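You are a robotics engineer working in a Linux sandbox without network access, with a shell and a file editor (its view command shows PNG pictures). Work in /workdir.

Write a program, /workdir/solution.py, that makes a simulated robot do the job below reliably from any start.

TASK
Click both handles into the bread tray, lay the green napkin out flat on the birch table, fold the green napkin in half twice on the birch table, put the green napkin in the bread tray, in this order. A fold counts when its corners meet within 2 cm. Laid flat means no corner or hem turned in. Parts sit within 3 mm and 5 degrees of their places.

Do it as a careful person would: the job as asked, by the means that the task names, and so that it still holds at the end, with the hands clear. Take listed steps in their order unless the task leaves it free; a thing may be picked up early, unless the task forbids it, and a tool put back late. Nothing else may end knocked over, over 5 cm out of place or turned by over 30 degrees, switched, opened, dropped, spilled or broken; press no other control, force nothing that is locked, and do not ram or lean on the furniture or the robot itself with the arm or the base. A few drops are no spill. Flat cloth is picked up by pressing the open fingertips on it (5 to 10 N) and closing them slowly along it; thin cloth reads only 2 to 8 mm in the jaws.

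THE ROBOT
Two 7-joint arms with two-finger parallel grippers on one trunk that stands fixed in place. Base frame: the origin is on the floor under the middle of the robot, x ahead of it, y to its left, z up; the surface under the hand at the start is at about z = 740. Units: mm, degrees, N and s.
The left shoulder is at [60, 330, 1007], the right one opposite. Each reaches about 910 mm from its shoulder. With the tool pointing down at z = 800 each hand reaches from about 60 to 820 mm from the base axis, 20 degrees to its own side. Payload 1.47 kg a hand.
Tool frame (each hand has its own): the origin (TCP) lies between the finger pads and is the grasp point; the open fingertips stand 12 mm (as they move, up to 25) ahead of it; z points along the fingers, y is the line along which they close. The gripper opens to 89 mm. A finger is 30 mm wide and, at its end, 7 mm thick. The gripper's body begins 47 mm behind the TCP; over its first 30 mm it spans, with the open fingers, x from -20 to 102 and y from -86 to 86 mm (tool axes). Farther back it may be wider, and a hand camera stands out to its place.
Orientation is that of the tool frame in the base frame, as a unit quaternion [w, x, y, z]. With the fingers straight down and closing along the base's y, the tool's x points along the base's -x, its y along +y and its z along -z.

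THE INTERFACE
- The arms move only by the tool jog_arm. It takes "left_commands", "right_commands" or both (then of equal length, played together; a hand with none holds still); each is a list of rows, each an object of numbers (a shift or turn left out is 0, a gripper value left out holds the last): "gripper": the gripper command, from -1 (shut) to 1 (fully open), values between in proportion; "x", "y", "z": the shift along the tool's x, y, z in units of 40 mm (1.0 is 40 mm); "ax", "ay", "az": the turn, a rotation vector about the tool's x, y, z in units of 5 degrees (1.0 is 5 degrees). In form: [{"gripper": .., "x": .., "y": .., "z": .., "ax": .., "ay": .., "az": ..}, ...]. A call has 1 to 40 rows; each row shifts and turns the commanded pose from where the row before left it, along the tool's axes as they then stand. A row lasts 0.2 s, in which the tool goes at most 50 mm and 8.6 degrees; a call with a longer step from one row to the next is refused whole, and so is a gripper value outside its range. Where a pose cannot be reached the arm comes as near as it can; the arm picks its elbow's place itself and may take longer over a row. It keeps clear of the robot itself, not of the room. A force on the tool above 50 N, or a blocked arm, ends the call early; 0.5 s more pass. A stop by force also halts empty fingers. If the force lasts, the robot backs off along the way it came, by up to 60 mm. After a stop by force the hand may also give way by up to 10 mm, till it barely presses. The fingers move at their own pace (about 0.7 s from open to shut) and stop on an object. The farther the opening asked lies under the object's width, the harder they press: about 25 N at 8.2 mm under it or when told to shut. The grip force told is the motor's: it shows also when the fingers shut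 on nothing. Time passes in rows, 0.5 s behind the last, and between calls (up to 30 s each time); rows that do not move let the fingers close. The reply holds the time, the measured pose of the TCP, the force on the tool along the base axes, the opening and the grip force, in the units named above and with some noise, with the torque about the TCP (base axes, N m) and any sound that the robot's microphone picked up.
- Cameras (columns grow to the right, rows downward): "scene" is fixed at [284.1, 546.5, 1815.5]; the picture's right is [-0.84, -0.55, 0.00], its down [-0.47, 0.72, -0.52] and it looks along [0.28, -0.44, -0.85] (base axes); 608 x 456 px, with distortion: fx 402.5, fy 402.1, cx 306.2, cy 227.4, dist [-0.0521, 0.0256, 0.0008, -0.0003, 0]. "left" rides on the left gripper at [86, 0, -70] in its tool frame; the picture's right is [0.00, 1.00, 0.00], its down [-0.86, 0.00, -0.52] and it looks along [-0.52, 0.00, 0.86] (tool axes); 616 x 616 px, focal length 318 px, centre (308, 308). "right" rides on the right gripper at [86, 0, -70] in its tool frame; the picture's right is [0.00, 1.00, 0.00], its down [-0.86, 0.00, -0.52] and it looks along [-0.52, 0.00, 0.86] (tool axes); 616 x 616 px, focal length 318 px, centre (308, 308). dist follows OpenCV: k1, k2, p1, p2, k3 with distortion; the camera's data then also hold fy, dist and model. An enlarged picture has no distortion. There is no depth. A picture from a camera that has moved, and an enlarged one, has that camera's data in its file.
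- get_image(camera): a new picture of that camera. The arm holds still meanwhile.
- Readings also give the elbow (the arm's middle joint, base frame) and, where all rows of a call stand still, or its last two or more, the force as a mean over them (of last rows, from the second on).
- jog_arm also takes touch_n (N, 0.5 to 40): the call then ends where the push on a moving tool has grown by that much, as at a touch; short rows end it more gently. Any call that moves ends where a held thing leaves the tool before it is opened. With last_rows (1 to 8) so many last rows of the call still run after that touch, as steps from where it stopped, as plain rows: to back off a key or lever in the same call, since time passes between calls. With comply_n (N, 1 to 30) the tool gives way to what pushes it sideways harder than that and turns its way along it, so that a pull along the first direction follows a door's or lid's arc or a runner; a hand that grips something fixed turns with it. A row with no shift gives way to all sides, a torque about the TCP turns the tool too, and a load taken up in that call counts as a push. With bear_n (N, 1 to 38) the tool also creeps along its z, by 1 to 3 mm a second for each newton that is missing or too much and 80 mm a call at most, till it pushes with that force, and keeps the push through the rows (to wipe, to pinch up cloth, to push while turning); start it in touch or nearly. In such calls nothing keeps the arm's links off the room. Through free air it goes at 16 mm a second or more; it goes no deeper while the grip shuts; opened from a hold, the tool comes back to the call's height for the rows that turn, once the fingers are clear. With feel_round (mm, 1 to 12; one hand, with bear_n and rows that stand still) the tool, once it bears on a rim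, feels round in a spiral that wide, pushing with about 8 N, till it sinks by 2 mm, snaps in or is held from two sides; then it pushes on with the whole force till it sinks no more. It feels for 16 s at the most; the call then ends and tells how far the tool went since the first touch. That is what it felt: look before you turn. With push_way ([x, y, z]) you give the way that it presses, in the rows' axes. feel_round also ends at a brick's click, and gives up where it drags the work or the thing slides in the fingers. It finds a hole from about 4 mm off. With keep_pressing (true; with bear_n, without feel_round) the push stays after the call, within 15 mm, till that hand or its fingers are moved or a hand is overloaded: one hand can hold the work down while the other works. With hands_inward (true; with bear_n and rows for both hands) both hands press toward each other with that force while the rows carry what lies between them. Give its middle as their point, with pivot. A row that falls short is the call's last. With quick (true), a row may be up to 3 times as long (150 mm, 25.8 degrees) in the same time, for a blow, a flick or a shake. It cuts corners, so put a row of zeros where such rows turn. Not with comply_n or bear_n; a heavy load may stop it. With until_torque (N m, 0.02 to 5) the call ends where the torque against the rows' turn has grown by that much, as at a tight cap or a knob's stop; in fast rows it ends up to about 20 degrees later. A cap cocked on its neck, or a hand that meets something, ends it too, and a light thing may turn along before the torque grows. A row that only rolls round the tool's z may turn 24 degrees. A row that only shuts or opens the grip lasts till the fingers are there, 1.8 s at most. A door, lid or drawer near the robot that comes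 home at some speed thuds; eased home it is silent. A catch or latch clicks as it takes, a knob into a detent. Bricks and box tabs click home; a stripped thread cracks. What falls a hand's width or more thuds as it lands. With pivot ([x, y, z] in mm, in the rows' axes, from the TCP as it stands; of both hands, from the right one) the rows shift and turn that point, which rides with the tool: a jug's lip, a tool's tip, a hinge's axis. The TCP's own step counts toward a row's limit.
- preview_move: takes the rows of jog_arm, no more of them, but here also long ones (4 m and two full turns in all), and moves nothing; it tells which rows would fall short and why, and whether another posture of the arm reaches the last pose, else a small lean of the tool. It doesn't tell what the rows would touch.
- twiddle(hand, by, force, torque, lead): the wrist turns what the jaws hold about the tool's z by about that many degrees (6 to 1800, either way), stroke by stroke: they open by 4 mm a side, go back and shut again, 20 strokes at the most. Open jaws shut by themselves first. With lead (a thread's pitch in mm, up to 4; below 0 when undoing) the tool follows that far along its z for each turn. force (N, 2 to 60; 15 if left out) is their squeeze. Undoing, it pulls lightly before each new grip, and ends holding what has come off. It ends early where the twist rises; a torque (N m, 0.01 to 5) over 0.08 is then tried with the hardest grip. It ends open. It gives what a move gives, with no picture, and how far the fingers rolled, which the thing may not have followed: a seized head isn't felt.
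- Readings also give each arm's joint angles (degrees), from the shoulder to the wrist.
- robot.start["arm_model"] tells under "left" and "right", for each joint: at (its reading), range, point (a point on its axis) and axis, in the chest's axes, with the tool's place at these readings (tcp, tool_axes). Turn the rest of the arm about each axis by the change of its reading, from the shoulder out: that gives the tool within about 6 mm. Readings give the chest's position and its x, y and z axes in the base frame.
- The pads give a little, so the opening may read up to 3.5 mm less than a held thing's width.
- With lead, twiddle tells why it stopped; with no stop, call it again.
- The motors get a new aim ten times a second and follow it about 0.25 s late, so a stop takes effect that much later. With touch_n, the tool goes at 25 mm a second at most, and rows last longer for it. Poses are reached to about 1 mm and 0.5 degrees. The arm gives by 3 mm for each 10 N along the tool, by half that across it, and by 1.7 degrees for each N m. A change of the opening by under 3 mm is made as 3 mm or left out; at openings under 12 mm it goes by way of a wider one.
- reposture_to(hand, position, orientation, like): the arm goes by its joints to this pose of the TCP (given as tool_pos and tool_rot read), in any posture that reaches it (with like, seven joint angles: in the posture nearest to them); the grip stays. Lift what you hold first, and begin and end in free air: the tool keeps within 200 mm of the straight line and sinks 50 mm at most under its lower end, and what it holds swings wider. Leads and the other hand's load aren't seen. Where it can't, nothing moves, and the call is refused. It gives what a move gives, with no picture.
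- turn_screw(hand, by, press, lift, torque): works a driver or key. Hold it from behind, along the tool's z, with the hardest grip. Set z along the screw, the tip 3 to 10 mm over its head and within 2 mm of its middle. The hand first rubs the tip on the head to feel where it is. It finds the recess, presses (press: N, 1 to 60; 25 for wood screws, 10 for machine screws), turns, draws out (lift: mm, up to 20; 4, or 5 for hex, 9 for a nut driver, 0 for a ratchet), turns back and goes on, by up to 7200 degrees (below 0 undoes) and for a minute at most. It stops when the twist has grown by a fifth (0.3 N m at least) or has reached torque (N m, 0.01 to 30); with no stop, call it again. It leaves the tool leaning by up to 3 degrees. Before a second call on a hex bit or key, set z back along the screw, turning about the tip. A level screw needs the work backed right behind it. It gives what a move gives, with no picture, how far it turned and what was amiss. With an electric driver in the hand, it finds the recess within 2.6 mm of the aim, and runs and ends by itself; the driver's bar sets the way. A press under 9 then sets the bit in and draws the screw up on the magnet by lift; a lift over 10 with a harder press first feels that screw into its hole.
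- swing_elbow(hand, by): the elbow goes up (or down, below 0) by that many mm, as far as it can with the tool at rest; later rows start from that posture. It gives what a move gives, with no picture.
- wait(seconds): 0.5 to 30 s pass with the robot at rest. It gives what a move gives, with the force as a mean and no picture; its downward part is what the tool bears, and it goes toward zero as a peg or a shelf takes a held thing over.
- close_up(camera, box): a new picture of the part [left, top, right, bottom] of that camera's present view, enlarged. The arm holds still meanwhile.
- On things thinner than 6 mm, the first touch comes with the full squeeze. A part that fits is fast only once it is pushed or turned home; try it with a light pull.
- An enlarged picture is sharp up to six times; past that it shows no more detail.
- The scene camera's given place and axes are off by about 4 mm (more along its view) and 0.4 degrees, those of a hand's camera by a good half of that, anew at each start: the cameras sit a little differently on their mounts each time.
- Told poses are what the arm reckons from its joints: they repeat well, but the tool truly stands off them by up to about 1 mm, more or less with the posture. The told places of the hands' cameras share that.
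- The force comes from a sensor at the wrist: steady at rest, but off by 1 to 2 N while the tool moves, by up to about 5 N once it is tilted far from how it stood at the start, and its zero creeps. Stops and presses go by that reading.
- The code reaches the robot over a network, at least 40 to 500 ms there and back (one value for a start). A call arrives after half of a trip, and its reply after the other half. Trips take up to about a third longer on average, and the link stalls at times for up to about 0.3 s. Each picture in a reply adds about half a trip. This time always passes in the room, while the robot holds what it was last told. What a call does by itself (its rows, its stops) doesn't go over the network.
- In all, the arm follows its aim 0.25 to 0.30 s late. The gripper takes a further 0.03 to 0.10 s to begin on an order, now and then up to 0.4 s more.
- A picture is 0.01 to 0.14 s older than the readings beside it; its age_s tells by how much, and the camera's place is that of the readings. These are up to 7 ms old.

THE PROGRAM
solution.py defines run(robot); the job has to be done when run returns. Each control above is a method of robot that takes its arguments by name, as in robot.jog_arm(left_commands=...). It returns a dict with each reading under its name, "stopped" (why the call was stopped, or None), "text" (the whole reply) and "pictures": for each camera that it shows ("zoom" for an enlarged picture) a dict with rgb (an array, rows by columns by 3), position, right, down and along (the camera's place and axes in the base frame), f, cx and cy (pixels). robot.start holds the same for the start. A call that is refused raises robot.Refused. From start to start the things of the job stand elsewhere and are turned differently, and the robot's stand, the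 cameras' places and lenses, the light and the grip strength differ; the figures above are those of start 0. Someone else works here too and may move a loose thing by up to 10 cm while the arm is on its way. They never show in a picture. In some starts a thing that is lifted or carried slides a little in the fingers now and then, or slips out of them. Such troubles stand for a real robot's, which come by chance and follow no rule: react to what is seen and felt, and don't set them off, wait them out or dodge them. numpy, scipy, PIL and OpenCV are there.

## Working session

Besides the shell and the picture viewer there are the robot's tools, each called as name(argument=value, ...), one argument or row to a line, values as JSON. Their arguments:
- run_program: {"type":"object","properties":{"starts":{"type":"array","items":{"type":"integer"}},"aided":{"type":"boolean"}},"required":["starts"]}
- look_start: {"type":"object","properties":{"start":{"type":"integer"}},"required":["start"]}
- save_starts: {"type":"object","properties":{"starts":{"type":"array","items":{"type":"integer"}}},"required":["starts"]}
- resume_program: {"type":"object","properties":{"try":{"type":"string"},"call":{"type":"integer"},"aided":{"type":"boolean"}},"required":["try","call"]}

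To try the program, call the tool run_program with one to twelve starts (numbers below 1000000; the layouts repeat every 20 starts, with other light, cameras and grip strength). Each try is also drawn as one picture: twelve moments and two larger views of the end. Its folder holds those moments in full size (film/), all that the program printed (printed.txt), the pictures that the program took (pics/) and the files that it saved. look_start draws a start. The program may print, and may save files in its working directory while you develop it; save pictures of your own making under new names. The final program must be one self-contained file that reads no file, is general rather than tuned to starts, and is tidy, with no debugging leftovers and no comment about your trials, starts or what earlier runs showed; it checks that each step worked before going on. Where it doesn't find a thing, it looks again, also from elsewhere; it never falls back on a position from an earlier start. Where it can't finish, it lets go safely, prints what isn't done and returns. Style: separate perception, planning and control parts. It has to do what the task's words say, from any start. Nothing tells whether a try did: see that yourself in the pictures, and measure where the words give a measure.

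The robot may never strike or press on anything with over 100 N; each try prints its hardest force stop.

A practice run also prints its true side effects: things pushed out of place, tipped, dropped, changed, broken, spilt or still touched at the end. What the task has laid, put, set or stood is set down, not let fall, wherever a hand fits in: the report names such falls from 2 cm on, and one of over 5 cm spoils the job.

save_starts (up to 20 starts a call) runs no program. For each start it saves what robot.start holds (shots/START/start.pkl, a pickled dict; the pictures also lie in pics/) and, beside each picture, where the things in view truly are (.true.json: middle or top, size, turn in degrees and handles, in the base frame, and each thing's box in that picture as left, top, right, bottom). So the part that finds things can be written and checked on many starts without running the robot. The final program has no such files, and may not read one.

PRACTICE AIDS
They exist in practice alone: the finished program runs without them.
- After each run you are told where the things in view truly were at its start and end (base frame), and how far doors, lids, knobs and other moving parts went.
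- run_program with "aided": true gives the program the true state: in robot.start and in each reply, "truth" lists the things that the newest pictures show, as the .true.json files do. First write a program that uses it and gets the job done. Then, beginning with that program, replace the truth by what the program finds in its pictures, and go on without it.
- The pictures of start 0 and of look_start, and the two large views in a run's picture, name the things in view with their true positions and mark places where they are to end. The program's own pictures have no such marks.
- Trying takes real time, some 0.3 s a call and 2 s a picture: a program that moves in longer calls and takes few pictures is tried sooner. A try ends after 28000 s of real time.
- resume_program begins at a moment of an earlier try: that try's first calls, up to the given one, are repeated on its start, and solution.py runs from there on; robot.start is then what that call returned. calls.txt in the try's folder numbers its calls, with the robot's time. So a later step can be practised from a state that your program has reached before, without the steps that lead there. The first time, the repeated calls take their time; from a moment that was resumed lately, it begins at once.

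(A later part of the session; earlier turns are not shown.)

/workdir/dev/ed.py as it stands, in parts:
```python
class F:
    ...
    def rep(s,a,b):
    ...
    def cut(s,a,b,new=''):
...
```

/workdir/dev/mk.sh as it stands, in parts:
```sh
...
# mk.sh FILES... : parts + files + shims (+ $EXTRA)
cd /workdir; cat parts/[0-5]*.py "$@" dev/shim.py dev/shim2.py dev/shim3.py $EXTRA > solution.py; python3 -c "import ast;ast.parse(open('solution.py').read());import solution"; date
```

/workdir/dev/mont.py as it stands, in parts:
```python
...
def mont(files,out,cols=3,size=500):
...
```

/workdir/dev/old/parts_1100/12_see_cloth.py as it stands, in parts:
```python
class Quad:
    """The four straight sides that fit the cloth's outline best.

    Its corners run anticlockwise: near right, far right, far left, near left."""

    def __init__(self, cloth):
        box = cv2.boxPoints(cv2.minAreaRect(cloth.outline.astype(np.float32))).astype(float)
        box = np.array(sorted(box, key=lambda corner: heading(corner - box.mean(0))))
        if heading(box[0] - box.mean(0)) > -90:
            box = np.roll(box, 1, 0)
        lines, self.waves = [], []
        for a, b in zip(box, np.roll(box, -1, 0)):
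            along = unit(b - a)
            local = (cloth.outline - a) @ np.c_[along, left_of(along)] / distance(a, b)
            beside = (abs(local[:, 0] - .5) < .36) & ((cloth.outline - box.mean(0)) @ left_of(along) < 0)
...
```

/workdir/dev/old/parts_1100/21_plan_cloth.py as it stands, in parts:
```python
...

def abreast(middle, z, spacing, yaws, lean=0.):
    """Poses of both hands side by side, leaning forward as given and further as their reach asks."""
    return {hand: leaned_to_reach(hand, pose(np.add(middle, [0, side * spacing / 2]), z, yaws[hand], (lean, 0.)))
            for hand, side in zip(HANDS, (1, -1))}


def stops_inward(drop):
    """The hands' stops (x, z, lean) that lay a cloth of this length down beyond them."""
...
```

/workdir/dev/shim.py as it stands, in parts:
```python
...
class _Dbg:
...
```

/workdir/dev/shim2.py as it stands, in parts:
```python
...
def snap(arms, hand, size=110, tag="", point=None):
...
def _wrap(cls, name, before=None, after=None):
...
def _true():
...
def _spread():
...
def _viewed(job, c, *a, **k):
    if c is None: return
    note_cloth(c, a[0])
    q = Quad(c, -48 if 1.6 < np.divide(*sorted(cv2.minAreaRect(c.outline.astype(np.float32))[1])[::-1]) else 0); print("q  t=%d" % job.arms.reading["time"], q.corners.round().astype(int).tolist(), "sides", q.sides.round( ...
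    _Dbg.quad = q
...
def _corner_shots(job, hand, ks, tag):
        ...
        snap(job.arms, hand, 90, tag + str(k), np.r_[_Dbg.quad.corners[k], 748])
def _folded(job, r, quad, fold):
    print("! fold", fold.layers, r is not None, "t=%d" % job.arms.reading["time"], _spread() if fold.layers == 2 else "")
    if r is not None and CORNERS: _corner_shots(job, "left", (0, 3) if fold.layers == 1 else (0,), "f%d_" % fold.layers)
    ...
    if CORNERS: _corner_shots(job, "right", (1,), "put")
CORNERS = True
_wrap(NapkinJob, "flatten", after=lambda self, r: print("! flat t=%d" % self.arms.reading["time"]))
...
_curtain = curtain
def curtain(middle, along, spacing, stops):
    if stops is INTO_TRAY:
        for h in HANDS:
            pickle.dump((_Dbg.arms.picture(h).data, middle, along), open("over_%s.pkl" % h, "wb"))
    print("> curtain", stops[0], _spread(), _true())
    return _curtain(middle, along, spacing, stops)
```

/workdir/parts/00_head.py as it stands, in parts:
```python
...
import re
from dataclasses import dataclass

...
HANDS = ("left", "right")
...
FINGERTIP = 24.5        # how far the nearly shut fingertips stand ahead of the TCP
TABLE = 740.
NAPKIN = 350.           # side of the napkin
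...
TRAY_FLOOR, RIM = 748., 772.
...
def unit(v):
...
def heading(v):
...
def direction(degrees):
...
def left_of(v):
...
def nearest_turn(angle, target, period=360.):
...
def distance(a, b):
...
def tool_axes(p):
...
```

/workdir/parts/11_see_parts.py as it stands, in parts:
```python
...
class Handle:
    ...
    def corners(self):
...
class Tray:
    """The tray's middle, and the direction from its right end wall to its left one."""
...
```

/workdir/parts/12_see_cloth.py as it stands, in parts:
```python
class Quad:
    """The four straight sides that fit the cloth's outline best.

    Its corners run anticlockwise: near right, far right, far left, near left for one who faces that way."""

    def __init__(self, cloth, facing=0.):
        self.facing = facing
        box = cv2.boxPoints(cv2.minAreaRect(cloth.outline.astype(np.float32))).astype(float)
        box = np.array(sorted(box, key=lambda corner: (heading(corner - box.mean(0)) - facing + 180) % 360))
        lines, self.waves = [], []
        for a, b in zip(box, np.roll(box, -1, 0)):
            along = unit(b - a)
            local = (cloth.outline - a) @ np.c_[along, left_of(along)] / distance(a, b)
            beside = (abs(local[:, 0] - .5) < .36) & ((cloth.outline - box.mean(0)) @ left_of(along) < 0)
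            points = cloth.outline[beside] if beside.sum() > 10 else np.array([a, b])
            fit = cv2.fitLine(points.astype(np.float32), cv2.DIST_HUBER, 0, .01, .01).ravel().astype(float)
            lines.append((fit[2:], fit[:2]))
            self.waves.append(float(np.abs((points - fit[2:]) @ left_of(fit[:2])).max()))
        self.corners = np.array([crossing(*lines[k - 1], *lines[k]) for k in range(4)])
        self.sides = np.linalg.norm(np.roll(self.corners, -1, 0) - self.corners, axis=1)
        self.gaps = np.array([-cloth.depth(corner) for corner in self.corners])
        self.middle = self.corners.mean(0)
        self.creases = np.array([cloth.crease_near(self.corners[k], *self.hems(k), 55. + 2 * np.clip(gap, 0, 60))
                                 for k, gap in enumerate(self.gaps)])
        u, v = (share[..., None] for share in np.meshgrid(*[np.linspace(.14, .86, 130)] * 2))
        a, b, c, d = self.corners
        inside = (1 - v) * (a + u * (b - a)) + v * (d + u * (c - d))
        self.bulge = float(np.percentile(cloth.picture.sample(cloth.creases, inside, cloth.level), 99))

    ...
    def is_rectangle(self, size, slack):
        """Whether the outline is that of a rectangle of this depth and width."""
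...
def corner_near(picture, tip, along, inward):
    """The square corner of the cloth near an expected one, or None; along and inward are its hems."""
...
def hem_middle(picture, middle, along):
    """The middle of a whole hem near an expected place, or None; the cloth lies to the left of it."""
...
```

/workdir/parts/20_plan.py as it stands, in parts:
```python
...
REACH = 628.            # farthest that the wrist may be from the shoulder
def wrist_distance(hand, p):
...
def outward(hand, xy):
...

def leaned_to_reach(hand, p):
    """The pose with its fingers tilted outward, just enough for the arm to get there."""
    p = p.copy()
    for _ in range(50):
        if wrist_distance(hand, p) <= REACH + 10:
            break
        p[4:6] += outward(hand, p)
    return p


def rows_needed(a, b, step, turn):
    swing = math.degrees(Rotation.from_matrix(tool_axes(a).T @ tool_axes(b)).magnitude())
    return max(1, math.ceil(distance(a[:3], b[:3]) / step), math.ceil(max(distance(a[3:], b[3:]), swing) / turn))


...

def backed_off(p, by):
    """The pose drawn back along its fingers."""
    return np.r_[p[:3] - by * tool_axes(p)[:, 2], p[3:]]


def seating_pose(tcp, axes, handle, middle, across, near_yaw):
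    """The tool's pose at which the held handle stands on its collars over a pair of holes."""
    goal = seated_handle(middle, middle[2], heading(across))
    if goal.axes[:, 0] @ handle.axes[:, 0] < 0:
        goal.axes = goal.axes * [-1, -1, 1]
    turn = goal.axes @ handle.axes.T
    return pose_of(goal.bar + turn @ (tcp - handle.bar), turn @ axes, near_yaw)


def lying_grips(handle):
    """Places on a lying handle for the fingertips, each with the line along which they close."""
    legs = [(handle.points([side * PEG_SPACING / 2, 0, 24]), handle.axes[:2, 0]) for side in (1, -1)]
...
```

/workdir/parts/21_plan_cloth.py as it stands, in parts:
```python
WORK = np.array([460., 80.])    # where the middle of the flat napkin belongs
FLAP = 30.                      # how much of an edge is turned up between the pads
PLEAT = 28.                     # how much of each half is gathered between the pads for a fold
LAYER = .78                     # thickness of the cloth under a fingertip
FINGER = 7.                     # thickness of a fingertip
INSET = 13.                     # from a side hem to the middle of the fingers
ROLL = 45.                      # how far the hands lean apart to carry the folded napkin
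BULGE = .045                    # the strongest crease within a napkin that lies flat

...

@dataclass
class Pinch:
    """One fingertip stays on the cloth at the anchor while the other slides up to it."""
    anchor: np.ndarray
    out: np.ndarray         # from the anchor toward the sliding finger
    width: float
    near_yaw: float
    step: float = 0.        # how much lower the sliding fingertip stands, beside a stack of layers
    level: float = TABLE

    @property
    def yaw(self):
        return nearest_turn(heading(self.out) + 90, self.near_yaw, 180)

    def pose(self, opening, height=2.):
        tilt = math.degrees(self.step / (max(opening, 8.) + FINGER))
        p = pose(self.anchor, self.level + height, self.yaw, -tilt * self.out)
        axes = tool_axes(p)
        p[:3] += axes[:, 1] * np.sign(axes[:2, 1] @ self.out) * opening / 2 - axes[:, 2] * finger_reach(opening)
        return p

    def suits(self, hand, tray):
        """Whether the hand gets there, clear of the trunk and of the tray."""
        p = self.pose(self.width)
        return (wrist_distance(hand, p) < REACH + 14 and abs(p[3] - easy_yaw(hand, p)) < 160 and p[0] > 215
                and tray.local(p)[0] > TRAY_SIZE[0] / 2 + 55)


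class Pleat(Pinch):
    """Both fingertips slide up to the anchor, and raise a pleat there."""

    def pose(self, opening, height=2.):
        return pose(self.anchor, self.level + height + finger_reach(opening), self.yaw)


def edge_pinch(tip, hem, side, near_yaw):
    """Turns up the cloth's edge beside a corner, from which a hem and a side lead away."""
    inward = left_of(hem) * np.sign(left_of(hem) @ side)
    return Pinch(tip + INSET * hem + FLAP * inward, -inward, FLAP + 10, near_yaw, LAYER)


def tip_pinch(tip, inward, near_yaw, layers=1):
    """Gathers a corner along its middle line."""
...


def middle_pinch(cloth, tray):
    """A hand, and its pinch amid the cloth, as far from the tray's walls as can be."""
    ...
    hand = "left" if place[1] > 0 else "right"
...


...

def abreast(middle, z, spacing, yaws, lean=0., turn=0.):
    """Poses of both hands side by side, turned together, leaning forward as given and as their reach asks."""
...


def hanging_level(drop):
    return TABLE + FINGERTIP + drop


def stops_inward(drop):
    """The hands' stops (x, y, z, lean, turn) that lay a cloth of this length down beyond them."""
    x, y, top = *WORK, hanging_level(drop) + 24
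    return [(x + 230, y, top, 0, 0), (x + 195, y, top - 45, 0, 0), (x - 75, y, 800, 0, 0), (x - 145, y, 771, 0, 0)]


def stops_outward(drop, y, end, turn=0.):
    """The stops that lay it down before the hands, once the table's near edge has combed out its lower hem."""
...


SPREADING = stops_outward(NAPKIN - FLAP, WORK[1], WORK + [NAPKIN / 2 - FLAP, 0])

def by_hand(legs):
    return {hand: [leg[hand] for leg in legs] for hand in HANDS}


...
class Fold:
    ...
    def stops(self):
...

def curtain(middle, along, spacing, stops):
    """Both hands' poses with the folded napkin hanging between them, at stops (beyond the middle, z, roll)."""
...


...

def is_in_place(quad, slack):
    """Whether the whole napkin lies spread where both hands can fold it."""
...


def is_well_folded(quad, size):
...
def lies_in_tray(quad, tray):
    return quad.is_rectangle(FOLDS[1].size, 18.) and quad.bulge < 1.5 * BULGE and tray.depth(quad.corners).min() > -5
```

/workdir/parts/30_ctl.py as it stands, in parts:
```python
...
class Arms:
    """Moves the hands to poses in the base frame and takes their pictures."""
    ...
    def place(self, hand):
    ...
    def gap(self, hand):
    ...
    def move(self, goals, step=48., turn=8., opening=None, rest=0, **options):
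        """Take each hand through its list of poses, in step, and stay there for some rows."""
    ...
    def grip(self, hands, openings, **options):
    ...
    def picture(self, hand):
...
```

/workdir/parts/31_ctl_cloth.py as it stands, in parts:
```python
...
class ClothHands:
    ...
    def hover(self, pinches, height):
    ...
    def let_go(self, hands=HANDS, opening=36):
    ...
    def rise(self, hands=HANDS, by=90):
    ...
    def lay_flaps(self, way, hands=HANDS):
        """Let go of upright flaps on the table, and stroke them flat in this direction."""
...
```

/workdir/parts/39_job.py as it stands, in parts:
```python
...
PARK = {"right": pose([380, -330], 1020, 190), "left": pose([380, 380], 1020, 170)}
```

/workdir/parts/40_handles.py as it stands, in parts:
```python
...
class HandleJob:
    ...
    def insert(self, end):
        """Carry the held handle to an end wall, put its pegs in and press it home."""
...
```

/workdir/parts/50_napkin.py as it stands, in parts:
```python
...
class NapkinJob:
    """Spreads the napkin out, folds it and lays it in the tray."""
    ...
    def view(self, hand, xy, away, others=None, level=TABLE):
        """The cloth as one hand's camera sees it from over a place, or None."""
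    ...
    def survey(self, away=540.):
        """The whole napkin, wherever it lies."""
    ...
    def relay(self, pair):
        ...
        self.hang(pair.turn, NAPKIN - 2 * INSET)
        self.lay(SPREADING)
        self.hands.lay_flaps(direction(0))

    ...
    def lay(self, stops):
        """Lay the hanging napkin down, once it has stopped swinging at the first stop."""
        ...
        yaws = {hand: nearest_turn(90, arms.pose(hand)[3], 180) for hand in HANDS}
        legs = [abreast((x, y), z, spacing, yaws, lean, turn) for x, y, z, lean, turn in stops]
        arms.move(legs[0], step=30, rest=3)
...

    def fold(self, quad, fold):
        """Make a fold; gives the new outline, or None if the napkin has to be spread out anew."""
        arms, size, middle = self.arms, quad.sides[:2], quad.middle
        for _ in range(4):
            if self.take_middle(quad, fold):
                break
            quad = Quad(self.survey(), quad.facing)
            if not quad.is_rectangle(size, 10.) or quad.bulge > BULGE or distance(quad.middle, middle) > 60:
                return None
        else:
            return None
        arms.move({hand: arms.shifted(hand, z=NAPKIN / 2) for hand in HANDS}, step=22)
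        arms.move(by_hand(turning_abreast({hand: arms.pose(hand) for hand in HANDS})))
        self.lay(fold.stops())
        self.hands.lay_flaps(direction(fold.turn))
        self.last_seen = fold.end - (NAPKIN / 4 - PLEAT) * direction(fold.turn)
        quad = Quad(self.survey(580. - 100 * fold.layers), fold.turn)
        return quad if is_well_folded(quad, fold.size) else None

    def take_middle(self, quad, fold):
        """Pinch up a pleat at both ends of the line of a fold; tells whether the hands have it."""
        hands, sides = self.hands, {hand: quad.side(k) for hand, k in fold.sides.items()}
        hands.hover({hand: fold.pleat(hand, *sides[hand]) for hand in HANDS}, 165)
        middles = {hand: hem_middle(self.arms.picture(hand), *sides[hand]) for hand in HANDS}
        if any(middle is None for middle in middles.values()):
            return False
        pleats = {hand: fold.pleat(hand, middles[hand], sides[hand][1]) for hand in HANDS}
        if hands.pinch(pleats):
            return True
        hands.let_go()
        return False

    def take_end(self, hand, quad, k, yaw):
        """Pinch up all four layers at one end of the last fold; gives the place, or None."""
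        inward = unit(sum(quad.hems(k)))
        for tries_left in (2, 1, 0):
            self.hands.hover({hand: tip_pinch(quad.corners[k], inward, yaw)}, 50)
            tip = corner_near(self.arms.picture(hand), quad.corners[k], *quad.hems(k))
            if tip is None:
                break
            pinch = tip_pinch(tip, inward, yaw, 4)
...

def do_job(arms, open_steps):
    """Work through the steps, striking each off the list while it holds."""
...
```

```bash
cd /workdir; cp -r parts dev/old/parts_1140; cat dev/ed.py; python3 - <<'E'
import sys; sys.path.insert(0,'dev')
from ed import F
with F('parts/21_plan_cloth.py') as f:
    f.rep('''ROLL = 45.                      # how far the hands lean apart to carry the folded napkin
''','''ROLL = 25.                      # how far the left hand leans away to carry the folded napkin
''')
    f.rep('''    level: float = TABLE

    @property
    def yaw''','''    level: float = TABLE
    roll: float = 0.        # how far the hand leans over, its camera upward

    @property
    def yaw''')
    f.rep('''        p = pose(self.anchor, self.level + height, self.yaw, -tilt * self.out)
''','''        p = pose(self.anchor, self.level + height + FINGER_WIDTH / 2 * math.sin(math.radians(self.roll)), self.yaw,
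                 -tilt * self.out - self.roll * direction(self.yaw))
''')
    f.rep('''FINGER = 7.                     # thickness of a fingertip
''','''FINGER, FINGER_WIDTH = 7., 30.  # thickness and width of a fingertip
''')
    f.cut('''def tip_pinch(''','''def middle_pinch''','''def tip_pinch(tip, inward, near_yaw):
    """Gathers a corner along its middle line."""
    return Pinch(tip + 36 * inward, -inward, 44., near_yaw, LAYER)


''')
    f.cut('''def stops_outward''','''def by_hand''','''def stops_outward(drop):
    """The stops that lay it down before the hands, once the table's near edge has combed out its lower hem."""
    level, (x, y) = hanging_level(drop) - 55, WORK + [NAPKIN / 2 - FLAP, 0]
    return [(178, y, level + 80, -20), (178, y, level, -20), (300, y, level, -7), (370, y, level, 0),
            (x - 50, y, 800, 0), (x, y, 771, 0)]


''')
    f.cut('''def abreast''','''def hanging_level''','''def abreast(middle, z, spacing, yaws, lean=0.):
    """Poses of both hands side by side, leaning forward as given and as their reach asks."""
    return {hand: leaned_to_reach(hand, pose((middle[0], middle[1] + side * spacing / 2), z, yaws[hand], (lean, 0.)))
            for hand, side in zip(HANDS, (1, -1))}


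''')
    f.rep('''(x, y, z, lean, turn) that''','''(x, y, z, lean) that''')
    f.rep('''[(x + 230, y, top, 0, 0), (x + 195, y, top - 45, 0, 0), (x - 75, y, 800, 0, 0), (x - 145, y, 771, 0, 0)]''','''[(x + 230, y, top, 0), (x + 195, y, top - 45, 0), (x - 75, y, 800, 0), (x - 145, y, 771, 0)]''')
    f.cut('''@dataclass
class Fold:''','''def is_in_place''','''@dataclass
class Fold:
    """The napkin is lifted by the middles of two opposite sides, and laid down with its halves together."""
    sides: dict             # the side of the outline that each hand takes
    yaws: dict
    end: np.ndarray         # where the hands set it down
    along: np.ndarray       # from the right hand to the left one
    size: tuple             # depth and width of the result

    def pleat(self, hand, middle, along):
        return Pleat(middle + INSET * left_of(along), along, 2 * PLEAT, self.yaws[hand])


QUARTER = (NAPKIN / 2 + 2, NAPKIN / 2 + 2)
FOLDS = [Fold({"left": 1, "right": 3}, {"left": 180., "right": 180.}, np.array([450., 150.]), direction(0),
              (NAPKIN + 2, NAPKIN / 2 + 2)),
         Fold({"left": 2, "right": 0}, {"left": 270., "right": 90.}, np.array([370., 70.]), direction(90), QUARTER)]


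def spine_pinch(hand, tip, spine, side):
    """Turns up one end of the folded napkin's last fold."""
    pinch = edge_pinch(tip, spine, side, 90.)
    if hand == "left":
        return replace(pinch, anchor=pinch.anchor + 4 * spine, step=4 * LAYER, roll=ROLL)
    return replace(pinch, step=4 * LAYER)


def fingertips(p):
    return backed_off(p, -FINGERTIP)[:3]


def curtain(grips, end, along, stops):
    """The poses that carry what hangs between two grips sideways to an end, by stops (short of it, height)."""
    line = (fingertips(grips["left"]) - fingertips(grips["right"]))[:2]
    turn = nearest_turn(heading(along) - heading(line), 0)
    routes = {hand: [] for hand in HANDS}
    for hand, side in zip(HANDS, (1, -1)):
        yaw, lean = grips[hand][3] + turn, grips[hand][4] * direction(turn) + grips[hand][5] * direction(turn + 90)
        for short, z in stops:
            xy = end + side * np.linalg.norm(line) / 2 * along - short * left_of(along)
            reaching = leaned_to_reach(hand, pose(xy, z, yaw, lean), FINGERTIP)
            routes[hand].append(backed_off(reaching, FINGERTIP))
    return routes


HALF = NAPKIN / 2 - PLEAT       # how far the folded napkin hangs down
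ONTO_TABLE = [(220, TABLE + HALF + 25), (205, TABLE + HALF + 5), (150, TABLE + HALF - 22), (45, TABLE + 36),
              (0, TABLE + 6.5)]
INTO_TRAY = [(180, RIM + HALF + 70), (180, RIM + HALF + 5), (165, TRAY_FLOOR + HALF), (120, TRAY_FLOOR + HALF - 25),
             (25, RIM + 30), (0, RIM + 4)]


''')
    f.rep("quad.is_rectangle(FOLDS[1].size, 18.)","quad.is_rectangle(QUARTER, 18.)")
with F('parts/00_head.py') as f:
    f.rep("import dataclass","import dataclass, replace")
with F('parts/20_plan.py') as f:
    f.cut('''def leaned_to_reach''','''def rows_needed''','''def backed_off(p, by):
    """The pose drawn back along its fingers."""
    return np.r_[p[:3] - by * tool_axes(p)[:, 2], p[3:]]


def leaned_to_reach(hand, p, ahead=0.):
    """The pose (of a point so far ahead of the TCP) tilted outward, just enough for the arm to get there."""
    p = p.copy()
    for _ in range(50):
        if wrist_distance(hand, backed_off(p, ahead)) <= REACH + 10:
            break
        p[4:6] += outward(hand, p)
    return p


''')
    f.rep('''def backed_off(p, by):
    """The pose drawn back along its fingers."""
    return np.r_[p[:3] - by * tool_axes(p)[:, 2], p[3:]]


def seating_pose''','def seating_pose')
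with F('parts/12_see_cloth.py' if 'class Quad' in open('parts/12_see_cloth.py').read() else 'parts/10_see.py') as f:
    f.rep('''    Its corners run anticlockwise: near right, far right, far left, near left for one who faces that way."""

    def __init__(self, cloth, facing=0.):
        self.facing = facing
''','''    Its corners run anticlockwise: near right, far right, far left, near left."""

    def __init__(self, cloth):
''')
    f.rep("(heading(corner - box.mean(0)) - facing + 180) % 360","heading(corner - box.mean(0))")
with F('parts/50_napkin.py') as f:
    f.rep("self.lay(SPREADING)\n        self.hands.lay_flaps","self.lay(stops_outward(NAPKIN - FLAP))\n        self.hands.lay_flaps")
    f.rep("self.lay(SPREADING)","self.lay(stops_outward(NAPKIN - FLAP))")
    f.rep("abreast((x, y), z, spacing, yaws, lean, turn) for x, y, z, lean, turn in stops","abreast((x, y), z, spacing, yaws, lean) for x, y, z, lean in stops")
    f.cut('''    def fold(self''','''def do_job''','''    def fold(self, quad, fold):
        """Make a fold; gives the new outline, or None if the napkin has to be spread out anew."""
        if not self.take(self.take_middle, quad, fold):
            return None
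        self.carry(fold.end, fold.along, ONTO_TABLE)
        self.hands.lay_flaps(left_of(fold.along))
        self.last_seen = fold.end - (NAPKIN / 4 - PLEAT) * left_of(fold.along)
        quad = Quad(self.survey(200. + .8 * max(fold.size)))
        return quad if is_well_folded(quad, fold.size) else None

    def take(self, grasp, quad, *arguments):
        """Try a grasp till both hands have the napkin, for as long as it keeps its shape."""
        size, middle = quad.sides[:2], quad.middle
        for _ in range(3):
            if grasp(quad, *arguments):
                return True
            quad = Quad(self.survey())
            if not quad.is_rectangle(size, 10.) or quad.bulge > BULGE or distance(quad.middle, middle) > 60:
                break
        return False

    def take_middle(self, quad, fold):
        """Pinch up a pleat at both ends of the line of a fold; tells whether the hands have it."""
        hands, sides = self.hands, {hand: quad.side(k) for hand, k in fold.sides.items()}
        hands.hover({hand: fold.pleat(hand, *sides[hand]) for hand in HANDS}, 165)
        middles = {hand: hem_middle(self.arms.picture(hand), *sides[hand]) for hand in HANDS}
        if any(middle is None for middle in middles.values()):
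            return False
        if hands.pinch({hand: fold.pleat(hand, middles[hand], sides[hand][1]) for hand in HANDS}):
            return True
        hands.let_go()
        return False

    def take_spine(self, quad):
        """Pinch up all four layers at both ends of the last fold; tells whether the hands have them."""
        hands, hems = self.hands, {"left": quad.hems(3), "right": quad.hems(0)[::-1]}
        tips = {"left": quad.corners[3], "right": quad.corners[0]}
        hands.hover({hand: spine_pinch(hand, tips[hand], *hems[hand]) for hand in HANDS}, 50)
        tips = {hand: corner_near(self.arms.picture(hand), tips[hand], *hems[hand]) for hand in HANDS}
        if any(tip is None for tip in tips.values()):
            hands.rise()
            return False
        if hands.pinch({hand: spine_pinch(hand, tips[hand], *hems[hand]) for hand in HANDS}):
            return True
        hands.let_go()
        return False

    def carry(self, end, along, stops, drawn=0.):
        """Lift the napkin clear of the table, and lay it down by these stops."""
        arms = self.arms
        grips = {hand: arms.pose(hand) for hand in HANDS}
        tips = {hand: fingertips(grips[hand])[:2] for hand in HANDS}
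        arms.move(curtain(grips, sum(tips.values()) / 2, unit(tips["left"] - tips["right"]),
                          [(drawn, stops[0][1])]), step=24)
        arms.move(curtain(grips, end, along, stops[:1]), step=30, rest=3)
        arms.move(curtain(grips, end, along, stops[1:]), step=20, rest=1)

    def put_away(self, quad):
        """Carry the folded napkin into the tray; tells whether it lies well there."""
        arms, tray = self.arms, self.tray
        if not self.take(self.take_spine, quad):
            return False
        self.carry(tray.middle + 70 * left_of(tray.along), tray.along, INTO_TRAY, 90.)
        arms.grip(HANDS, [10, 26])
        arms.move({hand: [backed_off(arms.pose(hand), 40), backed_off(arms.pose(hand), 60) + [0, 0, 120, 0, 0, 0]]
                   for hand in HANDS}, step=25)
        self.last_seen = tray.middle
        cloth = self.view("right", tray.middle, 380., {"left": PARK["left"]}, TRAY_FLOOR + 2)
        return cloth is not None and lies_in_tray(Quad(cloth), tray)


''')
with F('dev/shim2.py') as f:
    f.rep("q = Quad(c, -48 if 1.6 < np.divide(*sorted(cv2.minAreaRect(c.outline.astype(np.float32))[1])[::-1]) else 0)","q = Quad(c)")
    f.cut("def _folded","CORNERS = True",'''def _rel():
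    c = _true()
    if not c: return ""
    c = np.array(c); far = [distance(a, c[0]) > 150 for a in c]
    if any(far):
        a, b = c[np.array(far)], c[~np.array(far)]
        return "%s %s" % (np.diff(a, axis=0).tolist(), np.diff(b, axis=0).tolist())
    return "%d %s" % (_spread(), (c[1:] - c[0]).tolist())
def _folded(job, r, quad, fold):
    n = 1 + (fold is FOLDS[1])
    print("! fold%d" % n, r is not None, "t=%d" % job.arms.reading["time"], _rel().replace(", ", ","))
    if CORNERS: _corner_shots(job, "left", (0, 1) if n == 1 else (1,), "f%d_" % n)
def _put(job, r, quad):
    print("! put", r, "t=%d" % job.arms.reading["time"], _rel().replace(", ", ","))
    if CORNERS: _corner_shots(job, "right", (1,), "put")
''')
    f.cut("def curtain(middle","@@@@" if False else "    return _curtain(middle, along, spacing, stops)",'''def curtain(*a):
    print("> curtain", a[-1][0], _rel(), _true(), [_Dbg.arms.gap(h) for h in HANDS])
    if SNAPS and len(a[-1]) > 1:
        for h in HANDS: snap(_Dbg.arms, h, 300, "hang", _Dbg.arms.place(h) - [0, 0, 110])
''')
    f.rep("    return _curtain(middle, along, spacing, stops)",'''    return _curtain(*a)
SNAPS = False
_wrap(NapkinJob, "carry", after=lambda self, *a: print("> laid", _rel(), _true(), [self.arms.gap(h) for h in HANDS]))
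_wrap(ClothHands, "pinch", after=lambda self, r, *a: SNAPS and [snap(self.arms, h, 90, "pinch") for h in HANDS])''')
E
cat > dev/e35.py <<'E'


def run(robot):
    global SNAPS
    SNAPS = True
    arms = Arms(robot); tray = Tray(np.array([409., -388.]), direction(85))
    job = NapkinJob(arms, tray); H = job.hands
    job.last_seen = WORK
    quad = Quad(job.survey())
    for fold in FOLDS:
        job.fold(quad, fold); quad = _Dbg.quad
    job.put_away(quad)
E
bash dev/mk.sh dev/e35.py; cat dev/mock2.py | head -50
```

```text
class F:
    def __init__(s,p): s.p='/workdir/'+p; s.s=open(s.p).read()
    def __enter__(s): return s
    def __exit__(s,e,*a):
        if e is None: open(s.p,'w').write(s.s)
    def rep(s,a,b):
        assert s.s.count(a)==1,(a,s.s.count(a)); s.s=s.s.replace(a,b)
    def cut(s,a,b,new=''):
        i=s.s.index(a); j=s.s.index(b,i) if b else len(s.s); s.s=s.s[:i]+new+s.s[j:]
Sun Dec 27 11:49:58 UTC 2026
import sys; sys.path.insert(0,'/workdir/dev'); from mock import *
import inspect
tri=[[290,-150],[540,80],[290,300]]; sq=[[285,-95],[637,-95],[637,257],[285,257]]; h1=[[285,80],[637,80],[637,257],[285,257]]; h2=[[460,80],[637,80],[637,257],[460,257]]
intray=[[290,-570],[467,-570],[467,-393],[290,-393]]
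state=dict(shape=heap)
class M(Mock):
    def get_image(s,camera):
        st=[f.function for f in inspect.stack()]
        sh=wedge if 'take_tip' in st else tri if 'take_neighbour' in st else state['shape']
        s.shapes=[sh]; return Mock.get_image(s,camera)
def after(cls,name,*shapes):
    f=getattr(cls,name); it=iter(shapes)
    def g(*a,**k):
        r=f(*a,**k); state['shape']=next(it); return r
    setattr(cls,name,g)
N=S.NapkinJob
after(N,'shake_out',flat,flat,flat); after(N,'relay',sq,sq); after(N,'carry_edge',h1,h2,h1,h2); after(N,'release',intray,intray)
S.finger_offset=lambda *a: 0.
S.cloth_left=lambda *a: False
verdicts=iter([False,True]); f=S.lies_in_tray; S.lies_in_tray=lambda *a: (print('in tray',f(*a)),next(verdicts))[1]
S.find_tray=lambda *a: S.Tray(np.array([379.,-484]),np.array([0,1.]))
def hrun(self): self.overview([450,-410])
S.HandleJob.run=hrun
os.makedirs('/workdir/tmp/mock',exist_ok=True); os.chdir('/workdir/tmp/mock'); S.run(M([heap],1))
```

resume_program(
  try="050_start2",
  call=107,
  aided=true,
)

```text
start 2: the program ran to its end; ended at 396 s after 78 calls; force stops 0; side effects: none; picture: runs/057_start2/film.png
truly, at the start (base frame, mm): bread tray middle [408.0, -388.0, 756.0], turned -95.0 degrees; brass handle middle [631.0, -459.0, 779.0], turned -175.0 degrees; brass handle middle [620.0, -339.0, 779.0], turned -175.0 degrees; green napkin middle [501.0, 321.0, 761.0], its own corners [[408.0, 286.0, 741.0], [465.0, 387.0, 741.0], [472.0, 339.0, 752.0], [552.0, 218.0, 741.0]], 21% lying open; birch table top [646.0, -330.0, 740.0], turned -90.0 degrees; bread tray top [408.0, -388.0, 748.0], turned -95.0 degrees
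truly, at the end (base frame, mm): bread tray middle [409.0, -388.0, 756.0], turned -95.0 degrees; brass handle middle [398.0, -516.0, 785.0], turned -95.0 degrees; brass handle middle [419.0, -260.0, 785.0], turned -94.0 degrees; green napkin middle [420.0, -362.0, 759.0], its own corners [[491.0, -334.0, 748.0], [444.0, -469.0, 762.0], [487.0, -471.0, 749.0], [493.0, -400.0, 755.0]], 28% lying open; birch table top [646.0, -330.0, 740.0], turned -90.0 degrees; bread tray top [409.0, -388.0, 748.0], turned -95.0 degrees; handle block middle [625.0, -399.0, 753.0], turned -85.0 degrees
real 886 s; ! fold1 True t=293 [[2,-10,-11]] [[2,13,0]] ! fold2 False t=356 72 [[0,-57,-3],[17,-57,3],[49,-4,-3]] ! put False t=394 144 [[-47,-135,14],[-4,-137,1],[2,-66,7]]
```

```bash
cd /workdir/runs/057_start2; grep -v "^    #" log.txt | cut -c1-230; grep -i "short\|stopp\|heard" log.txt | cut -c1-300; python3 - <<'E'
import sys,glob; sys.path.insert(0,'/workdir/dev'); from mont import mont
mont(sorted(glob.glob('c0[2-9].png'))+sorted(glob.glob('s[0-9]*.png')),'/workdir/tmp/m.png',5,380)
E
```

```text
c01 left area 0.99 true [[281, 255, 744], [278, -101, 741], [625, -99, 748], [626, 255, 752]] 0.99
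q  t=248 [[273, -100], [624, -95], [623, 250], [275, 250]] sides [351. 346. 348. 350.] gaps [ 5.  2. -2.  3.] waves [2. 1. 2. 3.] cr [18. 15. 15. 15.] bulge 15
> middle [623.8  77.4] -> [625.3  77.4]
> middle [274.4  74.9] -> [276.7  74.4]
> pinched True {'l': ([612.0, 77.0], 90, 1.9), 'r': ([290.0, 74.0], -90, 1.9)} jam []
> curtain (0.0, 912.0) [[350, -1, 4], [1, 301, 7]] [] [[281, 235, 745], [281, -72, 741], [631, -73, 745], [632, 228, 752]] [1.9, 1.9]
> curtain (220, 912.0) [[-8, 46, -14]] [[7, -6, 18]] [[271, 76, 745], [278, 70, 763], [621, 55, 759], [613, 101, 745]] [1.9, 1.9]
> curtain (205, 892.0) [[-10, 40, -12]] [[8, -7, 18]] [[271, -65, 747], [279, -72, 765], [624, -82, 765], [614, -42, 753]] [1.9, 1.9]
> laid [[-1, 2, -20]] [[3, 13, 1]] [[270, -8, 743], [273, 5, 744], [627, 5, 760], [626, 7, 740]] [1.9, 1.9]
c02 left area 0.50 true [[280, -10, 746], [282, 3, 746], [633, 23, 752], [635, 13, 741]] 0.5
q  t=293 [[279, -7], [634, 12], [617, 187], [265, 167]] sides [355. 176. 352. 174.] gaps [ 0.  6. -0. 10.] waves [1. 1. 2. 3.] cr [27. 22. 15. 15.] bulge 17
! fold1 True t=293 [[2,-10,-11]] [[2,13,0]]
> middle [440.8 176.8] -> [445.  173.5]
> middle [456.3   2.3] -> [457.   -1.1]
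> pinched True {'l': ([446.0, 161.0], -177, 3.0), 'r': ([456.0, 12.0], 3, 10.4)} jam ['right']
> curtain (0.0, 912.0) [[4, -9, -11]] [[8, 8, 3]] [[297, 2, 746], [305, 10, 749], [613, 20, 752], [617, 11, 741]] [3.0, 10.4]
> curtain (220, 912.0) 80 [[38, -40, 17], [64, -37, 6], [79, -9, -2]] [[407, 60, 743], [445, 20, 760], [471, 23, 749], [486, 51, 741]] [3.0, 10.4]
> curtain (205, 892.0) 104 [[31, -59, 21], [86, -57, 11], [27, -18, -2]] [[537, 63, 743], [568, 4, 764], [623, 6, 754], [564, 45, 741]] [3.0, 10.4]
> laid 73 [[1, -56, -3], [20, -53, 5], [48, 0, -4]] [[515, 59, 745], [516, 3, 742], [535, 6, 750], [563, 59, 741]] [3.0, 10.4]
c03 left area 0.28 true [[512, 58, 744], [512, 1, 741], [529, 1, 747], [561, 54, 741]] 0.28
q  t=356 [[346, -8], [555, 6], [516, 201], [342, 160]] sides [209. 198. 178. 168.] gaps [ 3. 28.  6.  1.] waves [38. 23.  6.  1.] cr [20. 23. 47. 24.] bulge 23
! fold2 False t=356 72 [[0,-57,-3],[17,-57,3],[49,-4,-3]]
> put_away
> corner [342.2 160. ] -> [344.6 161.6] true [[512, 58, 744], [512, 1, 741], [529, 1, 747], [561, 54, 741]]
> corner [346.4  -8.1] -> [348.9 -11. ] true [[512, 58, 744], [512, 1, 741], [529, 1, 747], [561, 54, 741]]
> pinched True {'l': ([375.0, 145.0], -179, 2.2), 'r': ([379.0, 3.0], -179, 1.9)} jam []
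> curtain (90.0, 989.0) 68 [[1, -55, -2], [16, -56, 6], [47, -5, -2]] [[519, 54, 743], [520, -1, 741], [535, -2, 749], [566, 49, 741]] [2.2, 1.9]
> curtain (180, 989.0) 117 [[21, -87, 58], [35, -94, 61], [10, -8, 2]] [[450, 86, 771], [471, -1, 829], [485, -8, 832], [460, 78, 773]] [2.2, 1.9]
> curtain (180, 924.0) 141 [[3, -111, 62], [29, -121, 67], [9, -11, 3]] [[511, -365, 767], [514, -476, 829], [540, -486, 834], [520, -376, 770]] [2.2, 1.9]
> laid 144 [[-48, -135, 14], [-4, -136, 1], [1, -66, 7]] [[491, -334, 748], [443, -469, 762], [487, -470, 749], [492, -400, 755]] [2.2, 1.9]
c04 right area 0.28 true [[491, -334, 748], [444, -469, 762], [487, -471, 749], [493, -400, 755]] 0.28
q  t=394 [[304, -461], [484, -476], [521, -279], [328, -285]] sides [180. 201. 193. 178.] gaps [ 3.  6. 16.  4.] waves [ 7. 12.  2.  1.] cr [35. 24. 28. 31.] bulge 25
! put False t=394 144 [[-47,-135,14],[-4,-137,1],[2,-66,7]]Traceback (most recent call last):
  File "<stdin>", line 2, in <module>
  File "/workdir/dev/mont.py", line 10, in mont
    ImageDraw.Draw(im).text((3,3),f.split('/')[-2][:14]+' '+f.split('/')[-1][:-4],fill=(255,255,0),font_size=14,stroke_width=1,stroke_fill=(0,0,0))
                                  ~~~~~~~~~~~~^^^^
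IndexError: list index out of range
```

View /workdir/tmp/m.png

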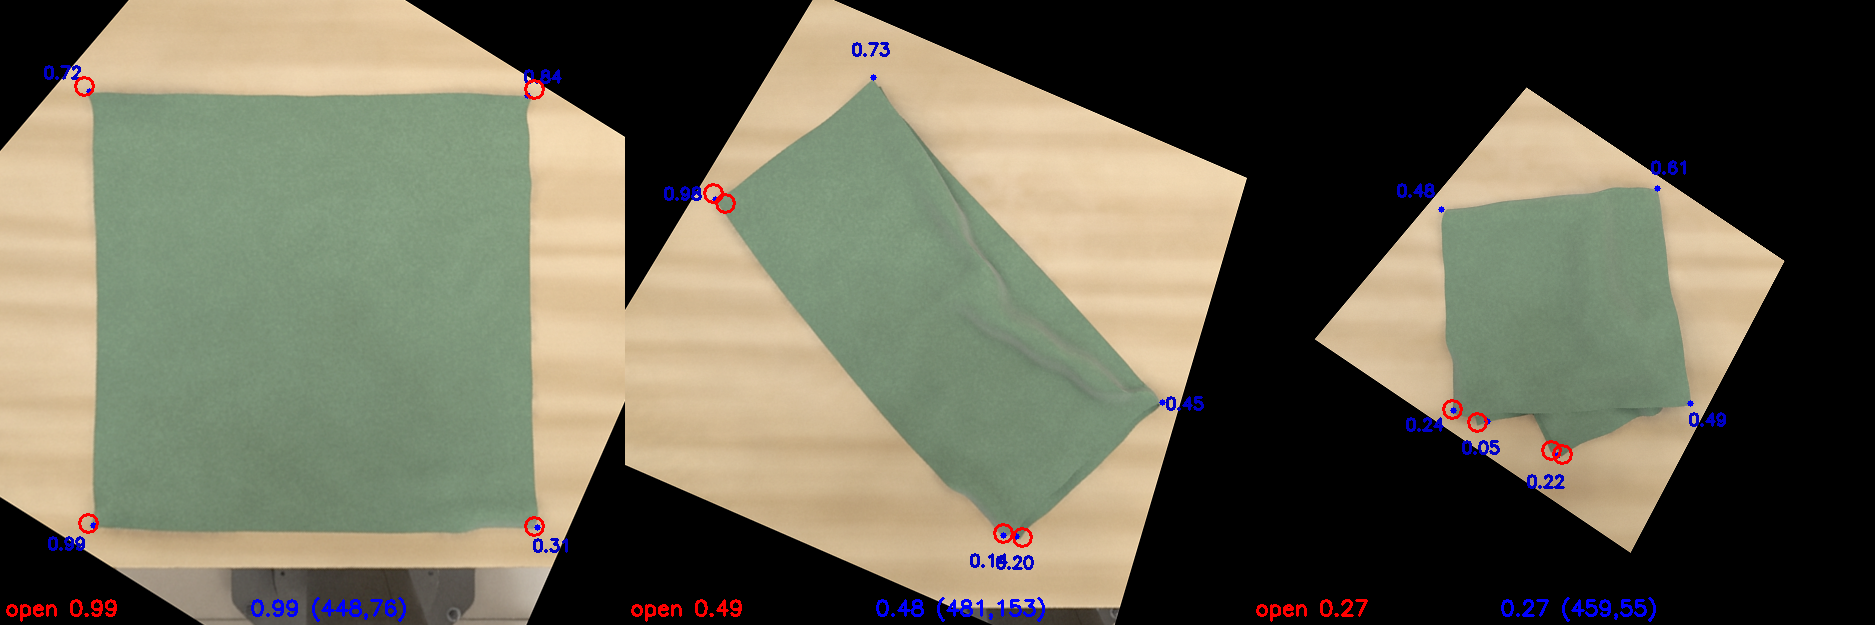

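```bash
cd /workdir; cat > dev/sn.py <<'E'
# sn.py RUNDIR cols size [patterns]
import sys,glob; sys.path.insert(0,'/workdir/dev'); from mont import mont
d='/workdir/runs/'+sys.argv[1]; fs=[]
for p in sys.argv[4:] or ['c0[2-9]','s[0-9]*']: fs+=sorted(glob.glob(f'{d}/{p}.png'))
mont(fs,'/workdir/tmp/m.png',int(sys.argv[2]),int(sys.argv[3]))
E
python3 dev/sn.py 057_start2 5 380
```

```text
(no output)
```

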